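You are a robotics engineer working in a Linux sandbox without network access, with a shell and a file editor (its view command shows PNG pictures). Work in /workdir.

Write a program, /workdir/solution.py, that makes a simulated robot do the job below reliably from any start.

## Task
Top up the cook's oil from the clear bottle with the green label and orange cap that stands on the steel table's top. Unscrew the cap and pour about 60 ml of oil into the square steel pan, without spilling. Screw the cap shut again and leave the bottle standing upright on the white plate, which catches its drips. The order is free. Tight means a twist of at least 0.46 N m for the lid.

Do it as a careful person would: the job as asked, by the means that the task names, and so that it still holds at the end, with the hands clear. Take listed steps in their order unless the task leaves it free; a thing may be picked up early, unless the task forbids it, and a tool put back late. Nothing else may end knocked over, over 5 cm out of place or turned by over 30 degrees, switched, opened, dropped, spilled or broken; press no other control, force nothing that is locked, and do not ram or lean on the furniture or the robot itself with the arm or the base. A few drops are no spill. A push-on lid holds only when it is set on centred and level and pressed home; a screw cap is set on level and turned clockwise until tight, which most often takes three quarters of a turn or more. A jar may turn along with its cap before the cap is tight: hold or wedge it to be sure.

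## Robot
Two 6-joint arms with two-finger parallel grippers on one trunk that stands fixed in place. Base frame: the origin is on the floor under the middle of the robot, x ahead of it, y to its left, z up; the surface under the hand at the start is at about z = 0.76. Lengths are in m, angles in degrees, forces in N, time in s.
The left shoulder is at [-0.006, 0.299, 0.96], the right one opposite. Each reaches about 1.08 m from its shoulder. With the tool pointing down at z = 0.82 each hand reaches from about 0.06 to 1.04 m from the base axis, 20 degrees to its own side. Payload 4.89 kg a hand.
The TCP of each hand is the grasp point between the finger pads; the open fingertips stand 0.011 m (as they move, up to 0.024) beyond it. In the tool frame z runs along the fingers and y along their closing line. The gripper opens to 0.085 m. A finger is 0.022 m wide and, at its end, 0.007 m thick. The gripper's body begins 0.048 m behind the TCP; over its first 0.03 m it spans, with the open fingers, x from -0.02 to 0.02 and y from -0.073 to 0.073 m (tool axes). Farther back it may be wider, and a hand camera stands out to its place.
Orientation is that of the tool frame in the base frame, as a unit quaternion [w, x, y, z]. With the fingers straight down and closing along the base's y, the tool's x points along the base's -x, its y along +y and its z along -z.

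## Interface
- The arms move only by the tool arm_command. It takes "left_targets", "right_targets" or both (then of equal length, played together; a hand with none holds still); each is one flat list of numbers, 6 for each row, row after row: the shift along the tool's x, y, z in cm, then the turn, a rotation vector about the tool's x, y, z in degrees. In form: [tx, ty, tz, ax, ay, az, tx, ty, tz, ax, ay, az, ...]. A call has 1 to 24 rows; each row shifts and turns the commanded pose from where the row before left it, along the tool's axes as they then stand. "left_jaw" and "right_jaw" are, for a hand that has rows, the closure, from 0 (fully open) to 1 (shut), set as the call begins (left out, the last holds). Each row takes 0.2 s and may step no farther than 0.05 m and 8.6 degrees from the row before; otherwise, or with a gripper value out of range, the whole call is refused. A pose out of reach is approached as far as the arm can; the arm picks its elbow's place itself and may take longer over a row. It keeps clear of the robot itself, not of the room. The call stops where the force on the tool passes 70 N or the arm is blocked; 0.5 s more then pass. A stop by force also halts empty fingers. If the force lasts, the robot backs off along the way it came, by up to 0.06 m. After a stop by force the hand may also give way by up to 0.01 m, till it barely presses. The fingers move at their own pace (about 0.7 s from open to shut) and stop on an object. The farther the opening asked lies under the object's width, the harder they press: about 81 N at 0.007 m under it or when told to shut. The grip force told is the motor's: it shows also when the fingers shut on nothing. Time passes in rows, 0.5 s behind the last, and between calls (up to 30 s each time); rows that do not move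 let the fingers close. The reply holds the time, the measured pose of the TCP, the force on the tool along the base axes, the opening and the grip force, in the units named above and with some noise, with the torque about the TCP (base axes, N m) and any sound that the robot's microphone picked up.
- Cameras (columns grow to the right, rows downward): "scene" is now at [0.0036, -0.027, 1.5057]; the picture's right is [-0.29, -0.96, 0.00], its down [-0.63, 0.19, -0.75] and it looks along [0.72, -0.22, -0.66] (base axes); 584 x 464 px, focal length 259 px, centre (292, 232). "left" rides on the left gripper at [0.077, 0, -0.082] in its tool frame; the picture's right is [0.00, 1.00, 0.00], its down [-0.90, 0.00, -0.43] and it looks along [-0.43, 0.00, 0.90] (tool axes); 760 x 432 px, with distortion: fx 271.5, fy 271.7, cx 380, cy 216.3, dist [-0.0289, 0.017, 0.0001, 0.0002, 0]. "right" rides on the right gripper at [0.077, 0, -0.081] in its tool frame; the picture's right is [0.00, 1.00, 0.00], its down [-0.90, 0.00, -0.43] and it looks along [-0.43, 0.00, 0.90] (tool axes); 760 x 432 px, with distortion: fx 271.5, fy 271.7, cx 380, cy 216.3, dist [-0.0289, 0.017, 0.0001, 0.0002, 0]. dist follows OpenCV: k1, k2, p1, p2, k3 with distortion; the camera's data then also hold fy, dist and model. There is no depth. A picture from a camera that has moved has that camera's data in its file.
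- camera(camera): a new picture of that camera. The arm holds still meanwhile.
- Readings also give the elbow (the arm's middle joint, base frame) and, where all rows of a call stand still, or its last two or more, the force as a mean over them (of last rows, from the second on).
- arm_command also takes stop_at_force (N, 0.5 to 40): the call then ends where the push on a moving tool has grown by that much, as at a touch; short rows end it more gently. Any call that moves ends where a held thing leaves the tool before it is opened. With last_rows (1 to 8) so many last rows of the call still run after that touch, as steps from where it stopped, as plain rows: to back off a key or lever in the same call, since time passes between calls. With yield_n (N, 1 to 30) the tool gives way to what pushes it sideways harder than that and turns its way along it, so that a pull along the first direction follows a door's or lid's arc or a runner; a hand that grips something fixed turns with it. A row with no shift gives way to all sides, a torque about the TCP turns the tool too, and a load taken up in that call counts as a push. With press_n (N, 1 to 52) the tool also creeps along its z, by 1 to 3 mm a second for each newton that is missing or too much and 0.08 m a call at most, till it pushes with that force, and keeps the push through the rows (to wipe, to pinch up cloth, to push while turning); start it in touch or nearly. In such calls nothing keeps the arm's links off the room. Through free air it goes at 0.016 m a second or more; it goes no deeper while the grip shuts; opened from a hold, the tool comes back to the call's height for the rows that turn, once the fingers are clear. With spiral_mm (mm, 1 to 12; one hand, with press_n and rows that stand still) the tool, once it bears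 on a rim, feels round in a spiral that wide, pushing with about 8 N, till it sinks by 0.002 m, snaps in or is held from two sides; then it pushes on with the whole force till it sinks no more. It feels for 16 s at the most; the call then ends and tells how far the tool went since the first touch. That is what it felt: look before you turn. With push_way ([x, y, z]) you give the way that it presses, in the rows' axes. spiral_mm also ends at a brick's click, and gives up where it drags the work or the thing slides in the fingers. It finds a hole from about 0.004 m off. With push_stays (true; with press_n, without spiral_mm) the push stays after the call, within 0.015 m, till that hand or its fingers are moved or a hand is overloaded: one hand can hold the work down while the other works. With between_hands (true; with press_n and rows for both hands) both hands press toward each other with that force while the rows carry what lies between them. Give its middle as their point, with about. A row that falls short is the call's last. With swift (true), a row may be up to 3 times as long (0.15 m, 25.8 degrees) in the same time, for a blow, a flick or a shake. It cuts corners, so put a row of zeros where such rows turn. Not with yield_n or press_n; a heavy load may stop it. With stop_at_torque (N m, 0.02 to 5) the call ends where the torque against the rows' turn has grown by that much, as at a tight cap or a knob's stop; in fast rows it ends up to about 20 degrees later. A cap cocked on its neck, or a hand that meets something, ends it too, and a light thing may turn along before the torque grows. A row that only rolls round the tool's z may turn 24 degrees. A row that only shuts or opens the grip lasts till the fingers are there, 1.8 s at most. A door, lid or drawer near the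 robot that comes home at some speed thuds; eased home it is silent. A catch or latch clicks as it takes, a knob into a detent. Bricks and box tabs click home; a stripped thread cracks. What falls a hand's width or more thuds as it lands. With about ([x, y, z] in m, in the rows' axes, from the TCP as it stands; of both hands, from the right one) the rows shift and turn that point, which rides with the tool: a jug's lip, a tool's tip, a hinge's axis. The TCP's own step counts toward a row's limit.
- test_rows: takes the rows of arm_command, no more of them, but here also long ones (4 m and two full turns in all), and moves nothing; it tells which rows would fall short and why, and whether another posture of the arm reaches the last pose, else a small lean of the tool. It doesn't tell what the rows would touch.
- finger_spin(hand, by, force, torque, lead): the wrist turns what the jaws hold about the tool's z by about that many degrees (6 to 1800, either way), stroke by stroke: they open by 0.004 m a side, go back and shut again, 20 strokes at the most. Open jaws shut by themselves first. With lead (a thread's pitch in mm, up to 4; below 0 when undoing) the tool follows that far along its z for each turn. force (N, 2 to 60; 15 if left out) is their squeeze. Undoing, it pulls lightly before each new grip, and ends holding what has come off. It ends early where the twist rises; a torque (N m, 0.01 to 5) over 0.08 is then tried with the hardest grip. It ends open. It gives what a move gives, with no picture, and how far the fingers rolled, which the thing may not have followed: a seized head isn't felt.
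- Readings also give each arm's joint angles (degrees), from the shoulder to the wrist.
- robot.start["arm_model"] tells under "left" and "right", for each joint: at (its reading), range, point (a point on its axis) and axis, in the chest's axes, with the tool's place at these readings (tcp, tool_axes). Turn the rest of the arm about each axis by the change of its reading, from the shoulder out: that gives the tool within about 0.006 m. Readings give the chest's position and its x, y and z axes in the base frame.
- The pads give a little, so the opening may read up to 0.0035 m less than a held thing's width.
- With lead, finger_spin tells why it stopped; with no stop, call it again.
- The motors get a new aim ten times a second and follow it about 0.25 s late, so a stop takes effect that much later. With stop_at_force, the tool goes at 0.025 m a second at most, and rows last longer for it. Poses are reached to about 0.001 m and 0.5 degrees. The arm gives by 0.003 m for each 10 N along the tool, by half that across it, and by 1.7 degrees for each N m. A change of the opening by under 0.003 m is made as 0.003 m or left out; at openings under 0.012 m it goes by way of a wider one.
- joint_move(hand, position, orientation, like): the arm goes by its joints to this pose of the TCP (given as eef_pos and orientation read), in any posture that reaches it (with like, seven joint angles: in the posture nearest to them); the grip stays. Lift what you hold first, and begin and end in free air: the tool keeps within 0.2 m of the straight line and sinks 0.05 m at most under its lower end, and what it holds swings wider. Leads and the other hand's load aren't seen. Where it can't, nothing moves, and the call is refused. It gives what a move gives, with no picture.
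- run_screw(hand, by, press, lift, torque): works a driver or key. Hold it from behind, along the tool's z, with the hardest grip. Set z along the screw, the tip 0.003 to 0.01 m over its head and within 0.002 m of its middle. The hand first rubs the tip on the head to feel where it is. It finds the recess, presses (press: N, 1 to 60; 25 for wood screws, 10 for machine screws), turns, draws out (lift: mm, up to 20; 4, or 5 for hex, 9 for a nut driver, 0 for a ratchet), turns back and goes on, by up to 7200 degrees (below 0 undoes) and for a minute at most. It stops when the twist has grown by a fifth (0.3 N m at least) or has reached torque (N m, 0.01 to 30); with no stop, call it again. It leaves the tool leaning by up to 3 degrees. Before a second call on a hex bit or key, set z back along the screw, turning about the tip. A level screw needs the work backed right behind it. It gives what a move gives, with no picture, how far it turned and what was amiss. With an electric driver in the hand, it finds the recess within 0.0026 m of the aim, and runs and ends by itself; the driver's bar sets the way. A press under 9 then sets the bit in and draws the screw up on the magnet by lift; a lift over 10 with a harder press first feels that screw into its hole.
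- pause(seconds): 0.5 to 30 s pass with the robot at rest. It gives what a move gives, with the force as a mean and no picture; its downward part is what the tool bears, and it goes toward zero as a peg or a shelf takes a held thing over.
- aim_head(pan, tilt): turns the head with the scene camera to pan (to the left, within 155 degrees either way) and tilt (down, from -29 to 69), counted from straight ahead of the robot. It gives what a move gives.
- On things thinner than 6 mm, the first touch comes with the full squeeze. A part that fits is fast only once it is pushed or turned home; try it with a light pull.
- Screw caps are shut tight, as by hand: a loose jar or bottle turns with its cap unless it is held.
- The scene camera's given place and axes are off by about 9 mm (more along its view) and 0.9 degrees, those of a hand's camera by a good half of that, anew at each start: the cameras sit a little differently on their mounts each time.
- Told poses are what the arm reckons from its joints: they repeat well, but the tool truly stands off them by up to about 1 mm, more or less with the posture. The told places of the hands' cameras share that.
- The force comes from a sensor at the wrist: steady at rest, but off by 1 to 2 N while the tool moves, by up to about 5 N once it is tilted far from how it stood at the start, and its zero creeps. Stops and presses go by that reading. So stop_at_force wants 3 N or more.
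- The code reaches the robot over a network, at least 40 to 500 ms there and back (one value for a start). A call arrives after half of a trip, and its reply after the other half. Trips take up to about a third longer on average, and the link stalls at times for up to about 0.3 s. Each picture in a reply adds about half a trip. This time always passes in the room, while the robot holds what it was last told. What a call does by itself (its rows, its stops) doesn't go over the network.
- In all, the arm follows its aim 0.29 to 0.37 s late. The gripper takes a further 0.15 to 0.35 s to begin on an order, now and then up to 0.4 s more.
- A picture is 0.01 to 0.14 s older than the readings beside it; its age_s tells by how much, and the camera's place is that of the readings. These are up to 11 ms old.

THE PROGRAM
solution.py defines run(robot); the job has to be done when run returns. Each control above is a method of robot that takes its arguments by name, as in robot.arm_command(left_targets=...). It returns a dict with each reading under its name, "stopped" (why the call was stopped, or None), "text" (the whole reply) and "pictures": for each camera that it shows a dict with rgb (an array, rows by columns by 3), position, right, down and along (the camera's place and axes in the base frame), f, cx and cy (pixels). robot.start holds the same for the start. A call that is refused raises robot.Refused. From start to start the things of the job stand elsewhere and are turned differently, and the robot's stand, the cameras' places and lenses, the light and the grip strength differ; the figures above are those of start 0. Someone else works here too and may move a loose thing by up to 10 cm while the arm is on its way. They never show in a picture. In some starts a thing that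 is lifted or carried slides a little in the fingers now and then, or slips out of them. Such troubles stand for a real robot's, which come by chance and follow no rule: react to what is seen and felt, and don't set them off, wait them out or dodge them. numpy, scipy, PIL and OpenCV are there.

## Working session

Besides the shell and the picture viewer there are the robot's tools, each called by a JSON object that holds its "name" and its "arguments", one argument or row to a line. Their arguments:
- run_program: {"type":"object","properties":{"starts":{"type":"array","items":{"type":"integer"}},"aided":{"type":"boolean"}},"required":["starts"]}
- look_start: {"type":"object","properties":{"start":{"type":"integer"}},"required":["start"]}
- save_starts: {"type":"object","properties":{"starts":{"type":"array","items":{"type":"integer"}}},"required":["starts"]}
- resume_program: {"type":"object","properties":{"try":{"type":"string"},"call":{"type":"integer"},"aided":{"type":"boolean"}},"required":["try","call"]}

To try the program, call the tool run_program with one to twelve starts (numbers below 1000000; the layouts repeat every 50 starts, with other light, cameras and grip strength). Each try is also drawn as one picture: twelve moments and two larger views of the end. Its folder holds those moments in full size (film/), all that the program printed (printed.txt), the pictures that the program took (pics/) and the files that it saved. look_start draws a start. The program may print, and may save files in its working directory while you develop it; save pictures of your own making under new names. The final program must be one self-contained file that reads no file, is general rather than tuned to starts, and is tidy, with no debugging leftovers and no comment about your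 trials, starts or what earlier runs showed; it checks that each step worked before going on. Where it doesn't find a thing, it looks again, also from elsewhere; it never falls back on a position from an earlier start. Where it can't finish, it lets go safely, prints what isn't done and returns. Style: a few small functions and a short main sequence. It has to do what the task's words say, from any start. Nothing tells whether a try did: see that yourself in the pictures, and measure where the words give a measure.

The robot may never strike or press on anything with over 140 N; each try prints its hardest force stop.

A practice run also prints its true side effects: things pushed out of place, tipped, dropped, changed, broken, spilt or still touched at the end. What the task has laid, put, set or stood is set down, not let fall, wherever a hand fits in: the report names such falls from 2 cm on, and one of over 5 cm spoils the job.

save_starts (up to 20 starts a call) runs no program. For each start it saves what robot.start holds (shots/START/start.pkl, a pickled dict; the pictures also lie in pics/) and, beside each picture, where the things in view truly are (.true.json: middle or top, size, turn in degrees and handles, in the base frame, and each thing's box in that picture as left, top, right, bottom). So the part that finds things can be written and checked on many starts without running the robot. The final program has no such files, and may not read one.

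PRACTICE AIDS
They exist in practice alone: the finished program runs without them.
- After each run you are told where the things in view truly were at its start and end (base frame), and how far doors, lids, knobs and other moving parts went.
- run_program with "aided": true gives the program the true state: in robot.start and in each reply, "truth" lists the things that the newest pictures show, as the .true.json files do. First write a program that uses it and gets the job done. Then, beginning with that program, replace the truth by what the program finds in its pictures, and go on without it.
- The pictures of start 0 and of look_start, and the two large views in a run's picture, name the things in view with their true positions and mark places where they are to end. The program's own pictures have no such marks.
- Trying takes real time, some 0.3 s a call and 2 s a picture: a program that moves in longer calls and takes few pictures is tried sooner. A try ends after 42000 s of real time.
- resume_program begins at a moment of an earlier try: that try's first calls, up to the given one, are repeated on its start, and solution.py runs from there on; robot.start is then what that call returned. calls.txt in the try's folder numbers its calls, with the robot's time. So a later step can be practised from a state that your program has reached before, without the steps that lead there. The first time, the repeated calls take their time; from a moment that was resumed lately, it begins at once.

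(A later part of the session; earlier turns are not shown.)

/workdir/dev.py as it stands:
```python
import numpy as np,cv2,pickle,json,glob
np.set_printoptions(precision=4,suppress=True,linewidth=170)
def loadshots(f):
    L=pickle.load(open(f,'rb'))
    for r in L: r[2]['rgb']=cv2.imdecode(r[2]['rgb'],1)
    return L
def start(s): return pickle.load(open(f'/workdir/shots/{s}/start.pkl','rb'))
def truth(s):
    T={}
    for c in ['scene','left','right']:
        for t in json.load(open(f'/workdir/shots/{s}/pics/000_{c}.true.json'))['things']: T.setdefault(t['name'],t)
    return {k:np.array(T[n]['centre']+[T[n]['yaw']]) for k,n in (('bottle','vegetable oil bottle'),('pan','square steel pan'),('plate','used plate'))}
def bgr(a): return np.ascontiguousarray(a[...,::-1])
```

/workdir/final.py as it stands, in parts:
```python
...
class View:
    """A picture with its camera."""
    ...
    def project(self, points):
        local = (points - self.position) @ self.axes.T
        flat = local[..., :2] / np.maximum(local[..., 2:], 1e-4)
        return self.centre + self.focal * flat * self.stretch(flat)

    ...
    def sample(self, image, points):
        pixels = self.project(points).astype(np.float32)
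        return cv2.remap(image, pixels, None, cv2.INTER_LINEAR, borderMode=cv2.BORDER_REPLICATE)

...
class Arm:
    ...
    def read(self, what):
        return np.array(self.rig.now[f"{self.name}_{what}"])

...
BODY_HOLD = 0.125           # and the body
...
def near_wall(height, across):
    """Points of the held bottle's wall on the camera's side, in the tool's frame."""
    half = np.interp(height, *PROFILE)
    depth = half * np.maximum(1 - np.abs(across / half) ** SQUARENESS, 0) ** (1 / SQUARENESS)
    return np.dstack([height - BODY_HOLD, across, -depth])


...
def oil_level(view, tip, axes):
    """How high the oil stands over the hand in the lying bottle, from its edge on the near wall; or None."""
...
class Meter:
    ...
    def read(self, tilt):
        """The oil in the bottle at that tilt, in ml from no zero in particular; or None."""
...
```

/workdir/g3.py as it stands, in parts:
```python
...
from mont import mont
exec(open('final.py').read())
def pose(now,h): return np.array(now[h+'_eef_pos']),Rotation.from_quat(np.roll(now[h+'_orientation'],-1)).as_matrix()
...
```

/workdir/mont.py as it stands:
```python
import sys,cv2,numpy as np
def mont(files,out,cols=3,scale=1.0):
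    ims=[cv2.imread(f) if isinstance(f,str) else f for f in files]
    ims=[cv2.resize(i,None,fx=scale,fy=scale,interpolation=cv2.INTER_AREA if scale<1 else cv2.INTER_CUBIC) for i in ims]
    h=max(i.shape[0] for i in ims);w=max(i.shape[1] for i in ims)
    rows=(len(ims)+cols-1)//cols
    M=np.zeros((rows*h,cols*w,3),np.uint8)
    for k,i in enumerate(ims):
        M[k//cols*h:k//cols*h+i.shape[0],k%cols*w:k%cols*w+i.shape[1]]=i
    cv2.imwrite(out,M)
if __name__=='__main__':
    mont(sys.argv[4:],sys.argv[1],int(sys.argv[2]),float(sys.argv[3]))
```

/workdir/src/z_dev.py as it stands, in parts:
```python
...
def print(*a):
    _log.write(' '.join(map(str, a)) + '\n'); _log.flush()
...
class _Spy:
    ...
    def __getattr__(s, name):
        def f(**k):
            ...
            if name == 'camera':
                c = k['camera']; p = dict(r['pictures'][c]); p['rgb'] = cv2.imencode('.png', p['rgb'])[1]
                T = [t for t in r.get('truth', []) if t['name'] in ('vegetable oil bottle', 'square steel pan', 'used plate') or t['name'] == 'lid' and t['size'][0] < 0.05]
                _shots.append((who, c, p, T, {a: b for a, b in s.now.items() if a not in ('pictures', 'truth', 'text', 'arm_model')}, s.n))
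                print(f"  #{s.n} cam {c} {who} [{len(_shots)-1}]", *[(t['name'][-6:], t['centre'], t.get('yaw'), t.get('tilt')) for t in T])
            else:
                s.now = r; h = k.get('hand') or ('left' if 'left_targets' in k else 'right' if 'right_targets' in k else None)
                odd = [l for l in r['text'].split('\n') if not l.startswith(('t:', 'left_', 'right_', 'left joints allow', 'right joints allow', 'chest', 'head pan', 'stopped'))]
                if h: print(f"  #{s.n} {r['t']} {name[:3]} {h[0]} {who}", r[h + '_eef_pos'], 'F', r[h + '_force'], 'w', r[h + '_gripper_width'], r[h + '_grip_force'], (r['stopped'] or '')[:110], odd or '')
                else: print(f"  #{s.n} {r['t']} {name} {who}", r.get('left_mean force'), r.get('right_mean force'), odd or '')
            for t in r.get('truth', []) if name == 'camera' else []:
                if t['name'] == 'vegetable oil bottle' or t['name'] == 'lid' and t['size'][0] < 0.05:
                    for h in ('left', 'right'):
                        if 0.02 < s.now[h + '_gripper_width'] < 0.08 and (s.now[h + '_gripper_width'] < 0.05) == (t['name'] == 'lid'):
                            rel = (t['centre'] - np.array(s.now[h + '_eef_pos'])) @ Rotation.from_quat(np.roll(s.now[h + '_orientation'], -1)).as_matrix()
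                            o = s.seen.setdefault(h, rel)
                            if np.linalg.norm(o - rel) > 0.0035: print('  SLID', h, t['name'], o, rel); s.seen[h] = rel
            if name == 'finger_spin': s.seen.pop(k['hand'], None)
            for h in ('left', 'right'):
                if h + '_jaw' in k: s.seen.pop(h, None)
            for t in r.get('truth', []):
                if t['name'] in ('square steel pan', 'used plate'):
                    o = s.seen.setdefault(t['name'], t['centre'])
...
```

```bash
cd /workdir; cat > g6.py <<'E'
from dev import *
from mont import mont
exec(open('final.py').read())
_print=print
def pose(now,h): return np.array(now[h+'_eef_pos']),Rotation.from_quat(np.roll(now[h+'_orientation'],-1)).as_matrix()
def edge_points(view, tip, axes, level, hs=np.arange(0.139, 0.235, 0.001)):
    out=[]
    d=np.arange(-0.003,0.003,0.00005)
    for h in hs:
        a0=(level-(h-BODY_HOLD)*axes[2,0]+0.036*axes[2,2])/axes[2,1]
        hh,ac=np.meshgrid(h+np.linspace(-0.0004,0.0004,3),a0+d*np.sign(axes[2,1]),indexing='ij')
        wall=near_wall(hh,ac)@axes.T
        r,g,b=cv2.split(view.sample(view.rgb.astype(np.float32),tip+wall))
        am=(np.clip((r-g)/(r+g+10),0,1)+np.clip((r-b)/(r+b+10),0,1)/2).mean(axis=0)
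        st=np.convolve(am,np.r_[-np.ones(12),np.ones(12)]/12,'same'); st[:12]=0; st[-12:]=0
        j=st.argmax(); out.append((h,wall[1,j,2],st[j]))
    return np.array(out)
if __name__=='__main__':
  import builtins
  for s in (2,7,9,11):
    L=loadshots(f'data/r12/{s}.pkl'); h='right'
    off=float([l for l in open(f'data/r12/{s}.txt') if l.startswith('offset')][0].split()[1])
    G=[x for x in L if x[0].startswith('read<lean')]
    _print('start',s,off)
    for x in G:
        t,a=pose(x[4],h); v=View(x[2]); print=lambda *a:None
        lv=oil_level(v,t+off*a[:,2],a)
        if lv is None: continue
        P=edge_points(v,t+off*a[:,2],a,lv); P=P[(P[:,2]>0.08)&(P[:,0]<0.2)]
        f=least_squares(lambda c:(P[:,1]-c[0]-c[1]*(P[:,0]-0.173))*1000,[lv,0],loss='cauchy',f_scale=0.15).x
        cam=(v.position-t)@a; R=Rotation.from_matrix(v.axes@a).as_euler('xyz',degrees=True)
        _print(f'  tilt {np.degrees(np.arccos(a[2,0])):.2f} pitch {np.degrees(a[2,2]):.2f} lv {lv*1000:.2f} fit {f[0]*1000:.2f} slope {np.degrees(f[1]):.2f} at0 {(f[0]-0.048*f[1])*1000:.2f} n {len(P)} cam',np.round(cam*1000,2),np.round(R,2), x[3][0].get('tilt'), x[3][0].get('foot_top_z'))
E
python3 g6.py
```

```text
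start 2 0.004921303948241328
  tilt 75.87 pitch 0.07 lv 13.20 fit 13.25 slope 1.22 at0 12.23 n 53 cam [ 77.3   -0.48 -80.87] [  0.09  25.4  -89.78] 76 [0.879, 1.026]
  tilt 77.20 pitch -0.06 lv 12.75 fit 12.78 slope 1.10 at0 11.86 n 60 cam [ 77.27  -0.62 -80.95] [ -0.01  25.33 -89.85] 77 [0.881, 1.022]
  tilt 77.37 pitch 0.14 lv 13.05 fit 13.14 slope 1.09 at0 12.23 n 60 cam [ 77.57  -0.26 -80.81] [ -0.04  25.45 -89.79] 77 [0.881, 1.022]
  tilt 78.67 pitch -0.19 lv 13.05 fit 13.07 slope 0.50 at0 12.65 n 60 cam [ 77.46  -0.49 -80.83] [  0.06  25.4  -89.78] 79 [0.885, 1.019]
  tilt 79.01 pitch 0.02 lv 13.05 fit 12.99 slope 0.88 at0 12.26 n 60 cam [ 77.57  -0.26 -80.66] [ -0.04  25.47 -89.85] 79 [0.885, 1.018]
  tilt 79.98 pitch 0.30 lv 13.10 fit 13.08 slope 0.43 at0 12.72 n 61 cam [ 77.68  -0.3  -80.74] [  0.01  25.48 -89.79] 80 [0.886, 1.016]
  tilt 81.08 pitch -0.27 lv 12.90 fit 12.93 slope 0.24 at0 12.73 n 60 cam [ 77.35  -0.38 -80.97] [ -0.    25.46 -89.8 ] 81 [0.89, 1.014]
  tilt 81.44 pitch -0.25 lv 12.60 fit 12.60 slope 0.22 at0 12.41 n 60 cam [ 77.1   -0.63 -80.93] [  0.06  25.45 -89.87] 81 [0.889, 1.012]
  tilt 82.51 pitch 0.15 lv 11.90 fit 11.92 slope 0.01 at0 11.92 n 61 cam [ 77.35  -0.49 -80.78] [ -0.04  25.42 -89.86] 82 [0.892, 1.01]
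start 7 0.003608930725166097
  tilt 76.21 pitch -0.00 lv 11.55 fit 11.58 slope 1.55 at0 10.28 n 60 cam [ 77.23  -0.23 -81.2 ] [ -0.15  25.42 -90.06] 76 [0.879, 1.027]
  tilt 76.52 pitch 0.11 lv 11.65 fit 11.65 slope 1.57 at0 10.33 n 59 cam [ 77.54  -0.53 -81.15] [ -0.12  25.59 -90.09] 76 [0.879, 1.026]
  tilt 77.79 pitch -0.28 lv 11.60 fit 11.61 slope 1.32 at0 10.50 n 56 cam [ 77.64  -0.63 -81.3 ] [ -0.09  25.64 -90.02] 78 [0.882, 1.023]
  tilt 78.31 pitch 0.28 lv 12.25 fit 12.29 slope 1.30 at0 11.20 n 59 cam [ 77.65  -0.33 -81.25] [ -0.1   25.55 -89.99] 78 [0.884, 1.022]
  tilt 79.13 pitch -0.17 lv 11.85 fit 11.81 slope 1.17 at0 10.84 n 58 cam [ 77.4   -0.54 -81.  ] [ -0.09  25.57 -89.99] 79 [0.884, 1.019]
  tilt 80.14 pitch 0.21 lv 12.45 fit 12.43 slope 0.95 at0 11.64 n 59 cam [ 77.48  -0.17 -81.24] [ -0.15  25.55 -89.96] 80 [0.887, 1.017]
  tilt 81.02 pitch -0.02 lv 11.65 fit 11.57 slope 0.77 at0 10.93 n 59 cam [ 77.53  -0.54 -81.34] [ -0.09  25.56 -90.09] 81 [0.888, 1.015]
  tilt 81.40 pitch -0.22 lv 12.05 fit 12.05 slope 0.74 at0 11.43 n 54 cam [ 77.57  -0.61 -81.18] [ -0.06  25.51 -90.02] 81 [0.889, 1.015]
  tilt 82.40 pitch 0.21 lv 11.60 fit 11.70 slope 0.89 at0 10.95 n 53 cam [ 77.51  -0.27 -81.38] [ -0.13  25.51 -89.95] 82 [0.891, 1.012]
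  tilt 83.24 pitch 0.04 lv 10.60 fit 10.65 slope 1.04 at0 9.79 n 54 cam [ 77.6   -0.37 -81.24] [ -0.1   25.55 -89.96] 83 [0.894, 1.01]
start 9 -0.004593047178615674
  tilt 76.20 pitch 0.21 lv 14.70 fit 14.72 slope 1.74 at0 13.26 n 57 cam [ 76.46  -0.25 -82.24] [  0.05  25.47 -89.95] 76 [0.877, 1.025]
  tilt 76.72 pitch -0.09 lv 15.25 fit 15.30 slope 1.58 at0 13.98 n 59 cam [ 76.47  -0.1  -82.41] [  0.01  25.47 -90.04] 77 [0.878, 1.025]
  tilt 77.56 pitch -0.08 lv 15.35 fit 15.35 slope 1.31 at0 14.26 n 58 cam [ 76.77  -0.25 -82.32] [ -0.    25.45 -90.02] 78 [0.88, 1.022]
  tilt 78.39 pitch 0.35 lv 14.90 fit 14.94 slope 0.65 at0 14.40 n 56 cam [ 76.82  -0.36 -82.37] [ -0.02  25.46 -89.93] 78 [0.882, 1.02]
  tilt 79.30 pitch -0.49 lv 14.90 fit 14.97 slope 1.37 at0 13.82 n 59 cam [ 76.78  -0.36 -82.51] [  0.04  25.36 -89.99] 79 [0.883, 1.018]
  tilt 79.91 pitch 0.28 lv 14.90 fit 14.90 slope 1.05 at0 14.03 n 59 cam [ 76.4   -0.38 -82.24] [  0.01  25.33 -90.01] 80 [0.885, 1.017]
  tilt 81.28 pitch 0.01 lv 15.15 fit 15.25 slope 0.57 at0 14.77 n 59 cam [ 76.55  -0.3  -82.24] [ -0.03  25.46 -90.1 ] 81 [0.887, 1.013]
  tilt 81.28 pitch 0.01 lv 14.95 fit 15.05 slope 0.63 at0 14.52 n 57 cam [ 76.67  -0.32 -82.06] [ -0.02  25.46 -90.07] 81 [0.887, 1.014]
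  tilt 82.12 pitch -0.13 lv 15.10 fit 15.24 slope 0.40 at0 14.90 n 57 cam [ 76.73  -0.4  -82.09] [  0.18  25.49 -89.87] 82 [0.89, 1.011]
  tilt 83.46 pitch -0.02 lv 13.35 fit 13.50 slope 0.43 at0 13.14 n 57 cam [ 76.81  -0.57 -82.37] [  0.12  25.45 -89.97] 83 [0.893, 1.009]
start 11 0.01434685903943924
  tilt 77.81 pitch -0.01 lv 2.95 fit 3.10 slope 2.67 at0 0.87 n 58 cam [ 77.37   0.15 -80.89] [ -0.08  25.47 -90.12] 78 [0.884, 1.021]
  tilt 78.07 pitch 0.05 lv 3.90 fit 3.84 slope 2.96 at0 1.37 n 58 cam [ 77.34  -0.02 -80.42] [  0.    25.56 -90.03] 78 [0.885, 1.021]
  tilt 79.27 pitch 0.08 lv 4.70 fit 4.19 slope 0.54 at0 3.74 n 59 cam [ 77.05  -0.34 -80.49] [  0.1   25.51 -90.04] 79 [0.887, 1.018]
  tilt 79.98 pitch -0.16 lv 5.30 fit 5.20 slope 1.61 at0 3.86 n 57 cam [ 77.27  -0.49 -80.63] [  0.16  25.58 -89.98] 80 [0.888, 1.015]
  tilt 80.83 pitch -0.34 lv 6.10 fit 6.04 slope 2.06 at0 4.31 n 59 cam [ 77.39  -0.51 -80.53] [  0.06  25.5  -90.08] 81 [0.891, 1.014]
  tilt 81.52 pitch 0.25 lv 7.15 fit 7.18 slope 1.53 at0 5.90 n 57 cam [ 77.29  -0.25 -80.51] [ -0.05  25.54 -90.1 ] 82 [0.891, 1.012]
  tilt 82.77 pitch 0.04 lv 8.45 fit 8.36 slope 0.92 at0 7.59 n 57 cam [ 77.7   -0.32 -80.48] [ -0.    25.52 -90.05] 83 [0.894, 1.009]
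  tilt 83.20 pitch 0.11 lv 8.40 fit 8.34 slope 0.74 at0 7.72 n 58 cam [ 77.82  -0.06 -80.69] [ -0.    25.59 -90.08] 83 [0.895, 1.008]
  tilt 84.06 pitch -0.24 lv 9.20 fit 9.17 slope 0.36 at0 8.87 n 61 cam [ 77.3   -0.54 -80.6 ] [  0.11  25.56 -90.12] 84 [0.897, 1.007]
  tilt 84.34 pitch -0.08 lv 9.15 fit 9.16 slope 0.20 at0 9.00 n 61 cam [ 77.48  -0.46 -80.57] [  0.09  25.56 -89.95] 85 [0.897, 1.004]
  tilt 85.96 pitch 0.18 lv 8.95 fit 9.06 slope -0.77 at0 9.71 n 61 cam [ 77.55  -0.31 -80.86] [  0.1   25.54 -90.01] 86 [0.901, 1.001]
  tilt 86.19 pitch -0.04 lv 7.45 fit 7.52 slope -0.73 at0 8.13 n 61 cam [ 77.43  -0.1  -80.83] [ -0.02  25.47 -90.07] 86 [0.901, 1.0]
```

```bash
cd /workdir; python3 - <<'E'
from dev import *
from mont import mont
ims=[]
for s in (2,6,11):
    L=loadshots(f'data/r12/{s}.pkl')
    S=[x for x in L if x[1]=='right']
    ims.append(bgr(S[0][2]['rgb']))
    H=[x for x in L if x[0].startswith('hold_bottle')]; ims.append(bgr(H[-1][2]['rgb']))
    ims.append(bgr([x for x in L if x[0].startswith('pour') and x[1]=='right'][0][2]['rgb']))
mont(ims,'v/m.png',3,0.8)
E
```

```text
(no output)
```

View /workdir/v/m.png

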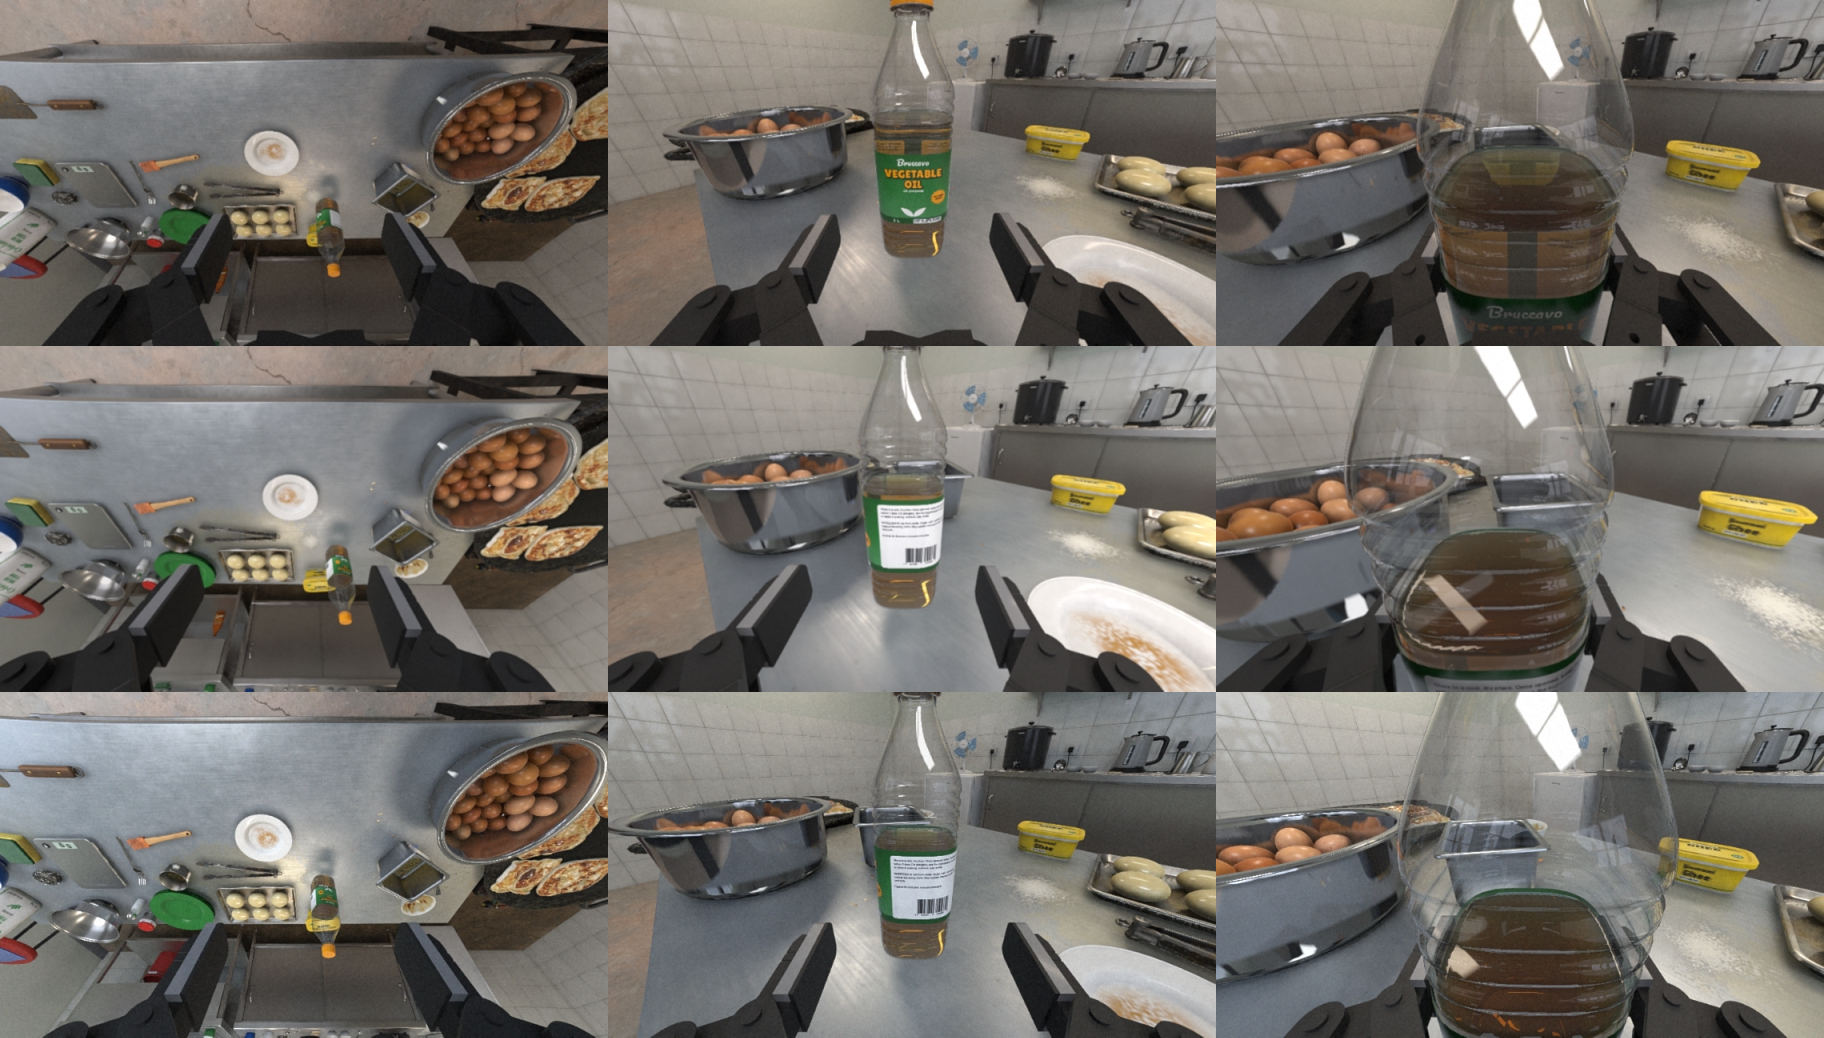

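```bash
cd /workdir; cat > h1.py <<'E'
from dev import *
from mont import mont
exec(open('final.py').read())
def pose(now,h): return np.array(now[h+'_eef_pos']),Rotation.from_quat(np.roll(now[h+'_orientation'],-1)).as_matrix()
ims=[]
for s in (2,6,11):
    L=loadshots(f'data/r12/{s}.pkl')
    x=[x for x in L if x[0].startswith('hold_bottle')][-1]; v=View(x[2]); t,a=pose(x[4],'right')
    o=cv2.resize(bgr((255*(v.rgb/255.)**0.6).astype(np.uint8)),None,fx=3,fy=3,interpolation=cv2.INTER_CUBIC)
    for sg in (1,-1):
        C=np.array([[x_,sg*y,z] for x_ in (-.011,.011) for y in (.0426,.0496) for z in (-.026,.011)])
        P=(v.project(t+C@a.T)+0.5)*3
        for i in range(8):
            for j in range(i):
                if bin(i^j).count('1')==1: cv2.line(o,tuple(P[i].astype(int)),tuple(P[j].astype(int)),(0,0,255),1)
    ims.append(o[720:,200:2080])
mont(ims,'v/m.png',1,0.9)
E
python3 h1.py; ls data
```

```text
lv.pkl
r10
r11
r12
survey_0.pkl
survey_1.pkl
survey_10.pkl
survey_13.pkl
survey_15.pkl
survey_18.pkl
survey_23.pkl
survey_25.pkl
survey_29.pkl
survey_3.pkl
survey_5.pkl
survey_8.pkl
```

View /workdir/v/m.png

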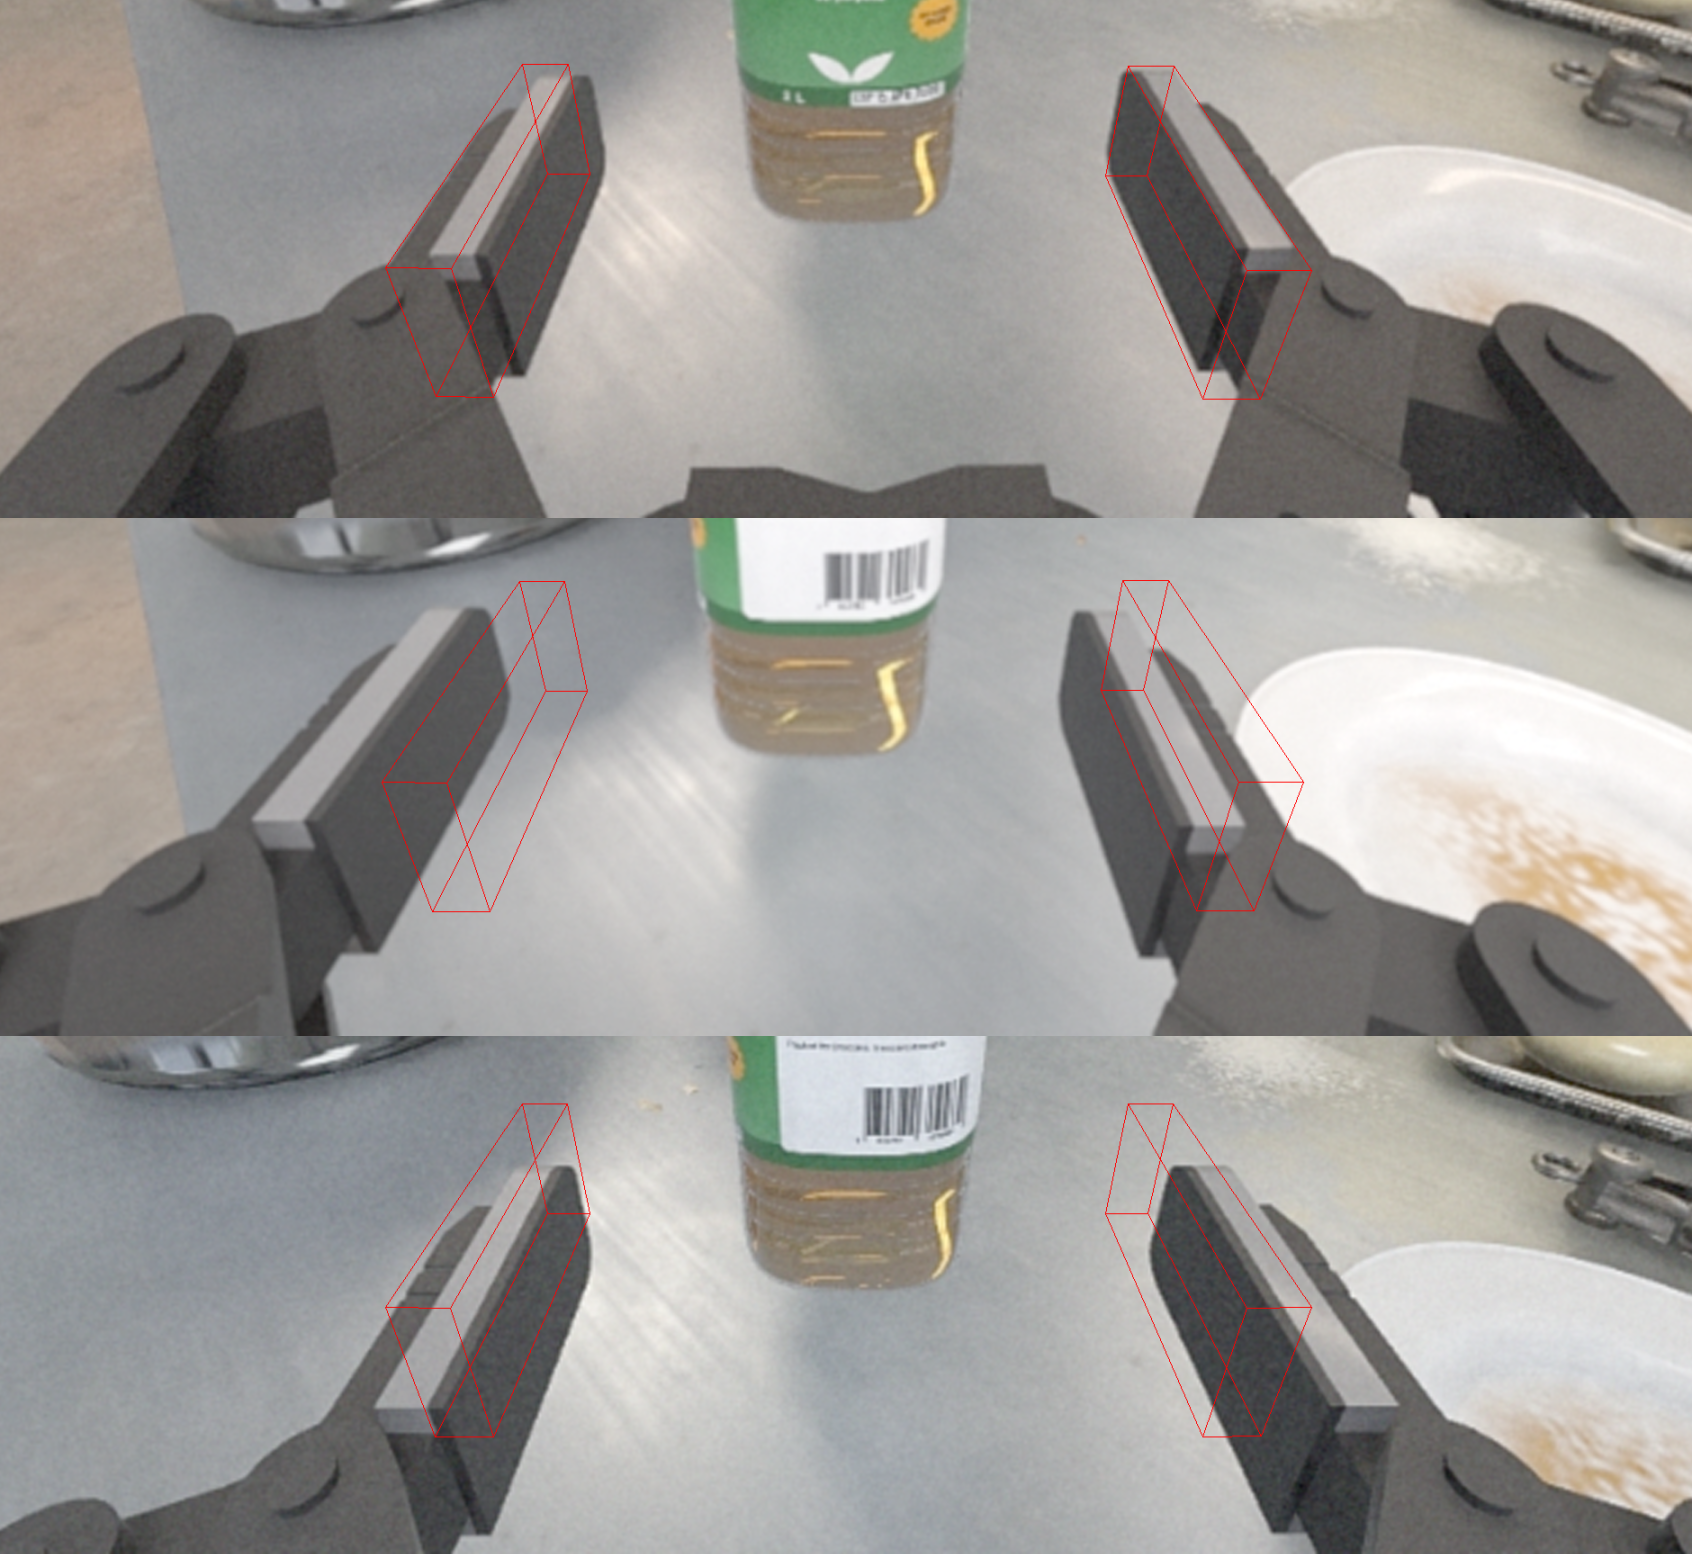

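```bash
cd /workdir; cat > h2.py <<'E'
from dev import *
from mont import mont
exec(open('final.py').read())
import itertools,time
def pose(now,h): return np.array(now[h+'_eef_pos']),Rotation.from_quat(np.roll(now[h+'_orientation'],-1)).as_matrix()
PAD_EDGES = (((0.008, 0, 0.011), (-0.007, 0, 0.011), (0, -1, 0)),
             ((-0.011, 0, 0.007), (-0.011, 0, -0.025), (0, -1, 0)),
             ((0.011, 0.0013, 0.008), (0.011, 0.0013, -0.025), (0, 1, 0)),
             ((-0.011, 0.0005, -0.0265), (-0.011, 0.003, -0.0265), (0, 0, -1)))
def mount_error(view, tip, axes, opening, gray=None):
    gray = np.log(view.rgb.mean(axis=2, dtype=np.float32) + 10) if gray is None else gray
    edge = np.vstack([np.linspace(a, b, n) for (a, b, _),n in zip(PAD_EDGES,(12,12,12,3))]) + [0, opening / 2, 0]
    light = np.repeat([e[2] for e in PAD_EDGES], (12,12,12,3), axis=0)
    edge, light = (np.vstack([p, p * [1, -1, 1]]) for p in (edge, light))
    best = np.zeros(3)
    for step, count in ((0.0015, 12), (0.0005, 5), (0.00015, 4)):
        errors = best + step * np.array(list(itertools.product(range(-count, count + 1), repeat=3)))
        smooth = cv2.GaussianBlur(gray, (0, 0), 0.5 + 1000 * step)
        bright, dark = (view.sample(smooth, tip + (edge + side * (0.0004 + step / 2) * light - errors[:, None]) @ axes.T) for side in (1, -1))
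        score = np.tanh(2 * (bright - dark)).mean(axis=1)
        best = errors[score.argmax()]
    return best, score.max()
def draw(v,t,a,e,w):
    o=cv2.resize(bgr((255*(v.rgb/255.)**0.6).astype(np.uint8)),None,fx=2,fy=2,interpolation=cv2.INTER_CUBIC)
    for sg in (1,-1):
        for p,q,_ in PAD_EDGES:
            P=(v.project(t+((np.array([p,q])+[0,w/2,0])*[1,sg,1]-e)@a.T)+0.5)*2-0.5
            cv2.line(o,tuple((P[0]*16).astype(int)),tuple((P[1]*16).astype(int)),(0,0,255),1,cv2.LINE_AA,4)
    return o[480:820,380:1140]
if __name__=='__main__':
    E={};ims=[]
    for s in range(30):
        S=start(s)
        for h in ('left','right'):
            v=View(S['pictures'][h]); t,a=pose(S,h); t0=time.time(); e,sc=mount_error(v,t,a,S[h+'_gripper_width']); E[s,h]=e
            print(s,h,np.round(e*1000,1),'%.2f'%sc,end='\n' if h=='right' else '   ')
            if s in (2,6,11,4,12,20): ims.append(draw(v,t,a,e,S[h+'_gripper_width']))
    A=np.array(list(E.values()))*1000; print(A.mean(0),A.std(0),time.time()-t0)
    mont(ims,'v/m.png',2,1)
    for s in (2,4,6,7,9,11,12,13):
        L=loadshots(f'data/r12/{s}.pkl')
        for h in ('left','right'):
            X=[x for x in L if x[1]==h and x[4][h+'_gripper_width']>0.084][:7]
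            R=np.array([mount_error(View(x[2]),*pose(x[4],h),x[4][h+'_gripper_width'])[0] for x in X])
            print(s,h,np.round(E[s,h]*1000,1),np.round(np.median(R,0)*1000,1),np.round(R.std(0)*1000,1))
E
python3 h2.py
```

```text
0 left [  3.8  -3.2 -10.4] 0.67   0 right [-5.4 -0.6  0.6] 0.78
1 left [ 18.5   7.  -15.4] 0.43   1 right [ 4.5 -4.4  0.2] 0.74
2 left [ 5.2  0.  -5. ] 0.79   2 right [ 2.2 -2.6 -4.3] 0.75
3 left [-8.5  1.8 12.1] 0.63   3 right [-2.2  0.4  5.9] 0.72
4 left [-2.6  2.   1. ] 0.80   4 right [-4.   2.4 -0.8] 0.73
5 left [-3.   0.8  1. ] 0.81   5 right [3.2 2.2 1.5] 0.55
6 left [ 0.4 -3.2 11.8] 0.74   6 right [-1.8  9.5  7. ] 0.68
7 left [ 1.  -2.   3.8] 0.65   7 right [ 3.5 -2.7 -2.5] 0.74
8 left [ 3.   3.  -2.6] 0.84   8 right [-0.2 -2.8  6.2] 0.66
9 left [ 2.4  1.8 -7.7] 0.73   9 right [-1.5 -5.9  3.2] 0.74
10 left [-8.2  1.2 -2.5] 0.75   10 right [ 2.2  3.2 -7. ] 0.81
11 left [ 1.2  4.9 -9.8] 0.76   11 right [ 1.8 -4.7 10.2] 0.71
12 left [ 2.8 -1.2  0.7] 0.76   12 right [ 2.5  1.  -0.4] 0.71
13 left [ 0.7 -2.   2.8] 0.62   13 right [-0.4  1.3  1.8] 0.71
14 left [10.5 -0.4 -9.7] 0.56   14 right [-1.4  6.8  1. ] 0.74
15 left [-3.7  3.2  7.8] 0.86   15 right [0.  2.5 2. ] 0.71
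16 left [-6.2  1.8  0.8] 0.62   16 right [-5.   0.5 -1.6] 0.77
17 left [3.  3.5 0.3] 0.66   17 right [5.7 0.4 0.1] 0.76
18 left [  6.    5.5 -12.8] 0.78   18 right [-2.3  2.   6.3] 0.61
19 left [-3.6 -3.2  5.4] 0.75   19 right [ 3.5 -2.6 -8.5] 0.85
20 left [-1.2  2.2 16. ] 0.65   20 right [  4.7   1.8 -12.2] 0.77
21 left [-1.8  0.4  8.7] 0.71   21 right [ 4.5  0.5 -9.8] 0.74
22 left [ 5.9 -4.4  3.8] 0.69   22 right [-5.8  2.4 -0.4] 0.81
23 left [-0.5 -1.   9.7] 0.56   23 right [ 2.2 -4.9  1.2] 0.81
24 left [-1.8  0.5 -5.9] 0.65   24 right [ 4.   2.6 -4.7] 0.71
25 left [ 5.5 -6.4 -6.4] 0.70   25 right [-2.3 -4.7  3.4] 0.76
26 left [ 1.  -0.6 -2.5] 0.78   26 right [ 0.6  0.4 -9.8] 0.78
27 left [-6.  -3.5  7.7] 0.76   27 right [-2.7 -4.3  7.2] 0.76
28 left [  4.6  -0.4 -12.5] 0.62   28 right [-7.6  1.2  7.2] 0.80
29 left [-5.5  4.6  5.8] 0.69   29 right [ 4.5 -5.4 -6.2] 0.81
[ 0.4992  0.1358 -0.12  ] [4.6753 3.352  6.9753] 0.300107479095459
2 left [ 5.2  0.  -5. ] [ 5.2 -0.2 -5.4] [0.5 0.3 0.4]
2 right [ 2.2 -2.6 -4.3] [ 1.8 -2.5 -4.7] [0.1 0.5 0.7]
4 left [-2.6  2.   1. ] [-2.3  2.4  0.7] [0.3 0.3 0.4]
4 right [-4.   2.4 -0.8] [-4.4  2.6 -1.6] [0.1 0.2 0.1]
6 left [ 0.4 -3.2 11.8] [ 0.5 -2.8 11.2] [0.2 0.4 0.4]
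6 right [-1.8  9.5  7. ] [-2.2  9.8  5.7] [0.3 0.4 0.5]
7 left [ 1.  -2.   3.8] [ 1.5 -2.   3.8] [0.4 0.4 0.4]
7 right [ 3.5 -2.7 -2.5] [ 3.5 -3.2 -2.8] [0.4 0.7 0.4]
9 left [ 2.4  1.8 -7.7] [ 2.   1.4 -8.5] [0.5 0.6 0.5]
9 right [-1.5 -5.9  3.2] [-1.3 -6.5  4. ] [0.6 0.4 0.5]
11 left [ 1.2  4.9 -9.8] [  1.7   5.  -10.2] [0.3 0.3 0.5]
11 right [ 1.8 -4.7 10.2] [ 1.7 -4.5  9.7] [0.4 0.5 0.3]
12 left [ 2.8 -1.2  0.7] [ 2.8 -1.  -0.2] [0.3 0.5 0.7]
12 right [ 2.5  1.  -0.4] [ 2.4  1.  -1.8] [0.2 0.3 0.5]
13 left [ 0.7 -2.   2.8] [ 0.7 -2.2  2.2] [0.3 0.2 0.6]
13 right [-0.4  1.3  1.8] [-0.6  1.4  1.5] [0.4 0.4 0.7]
```

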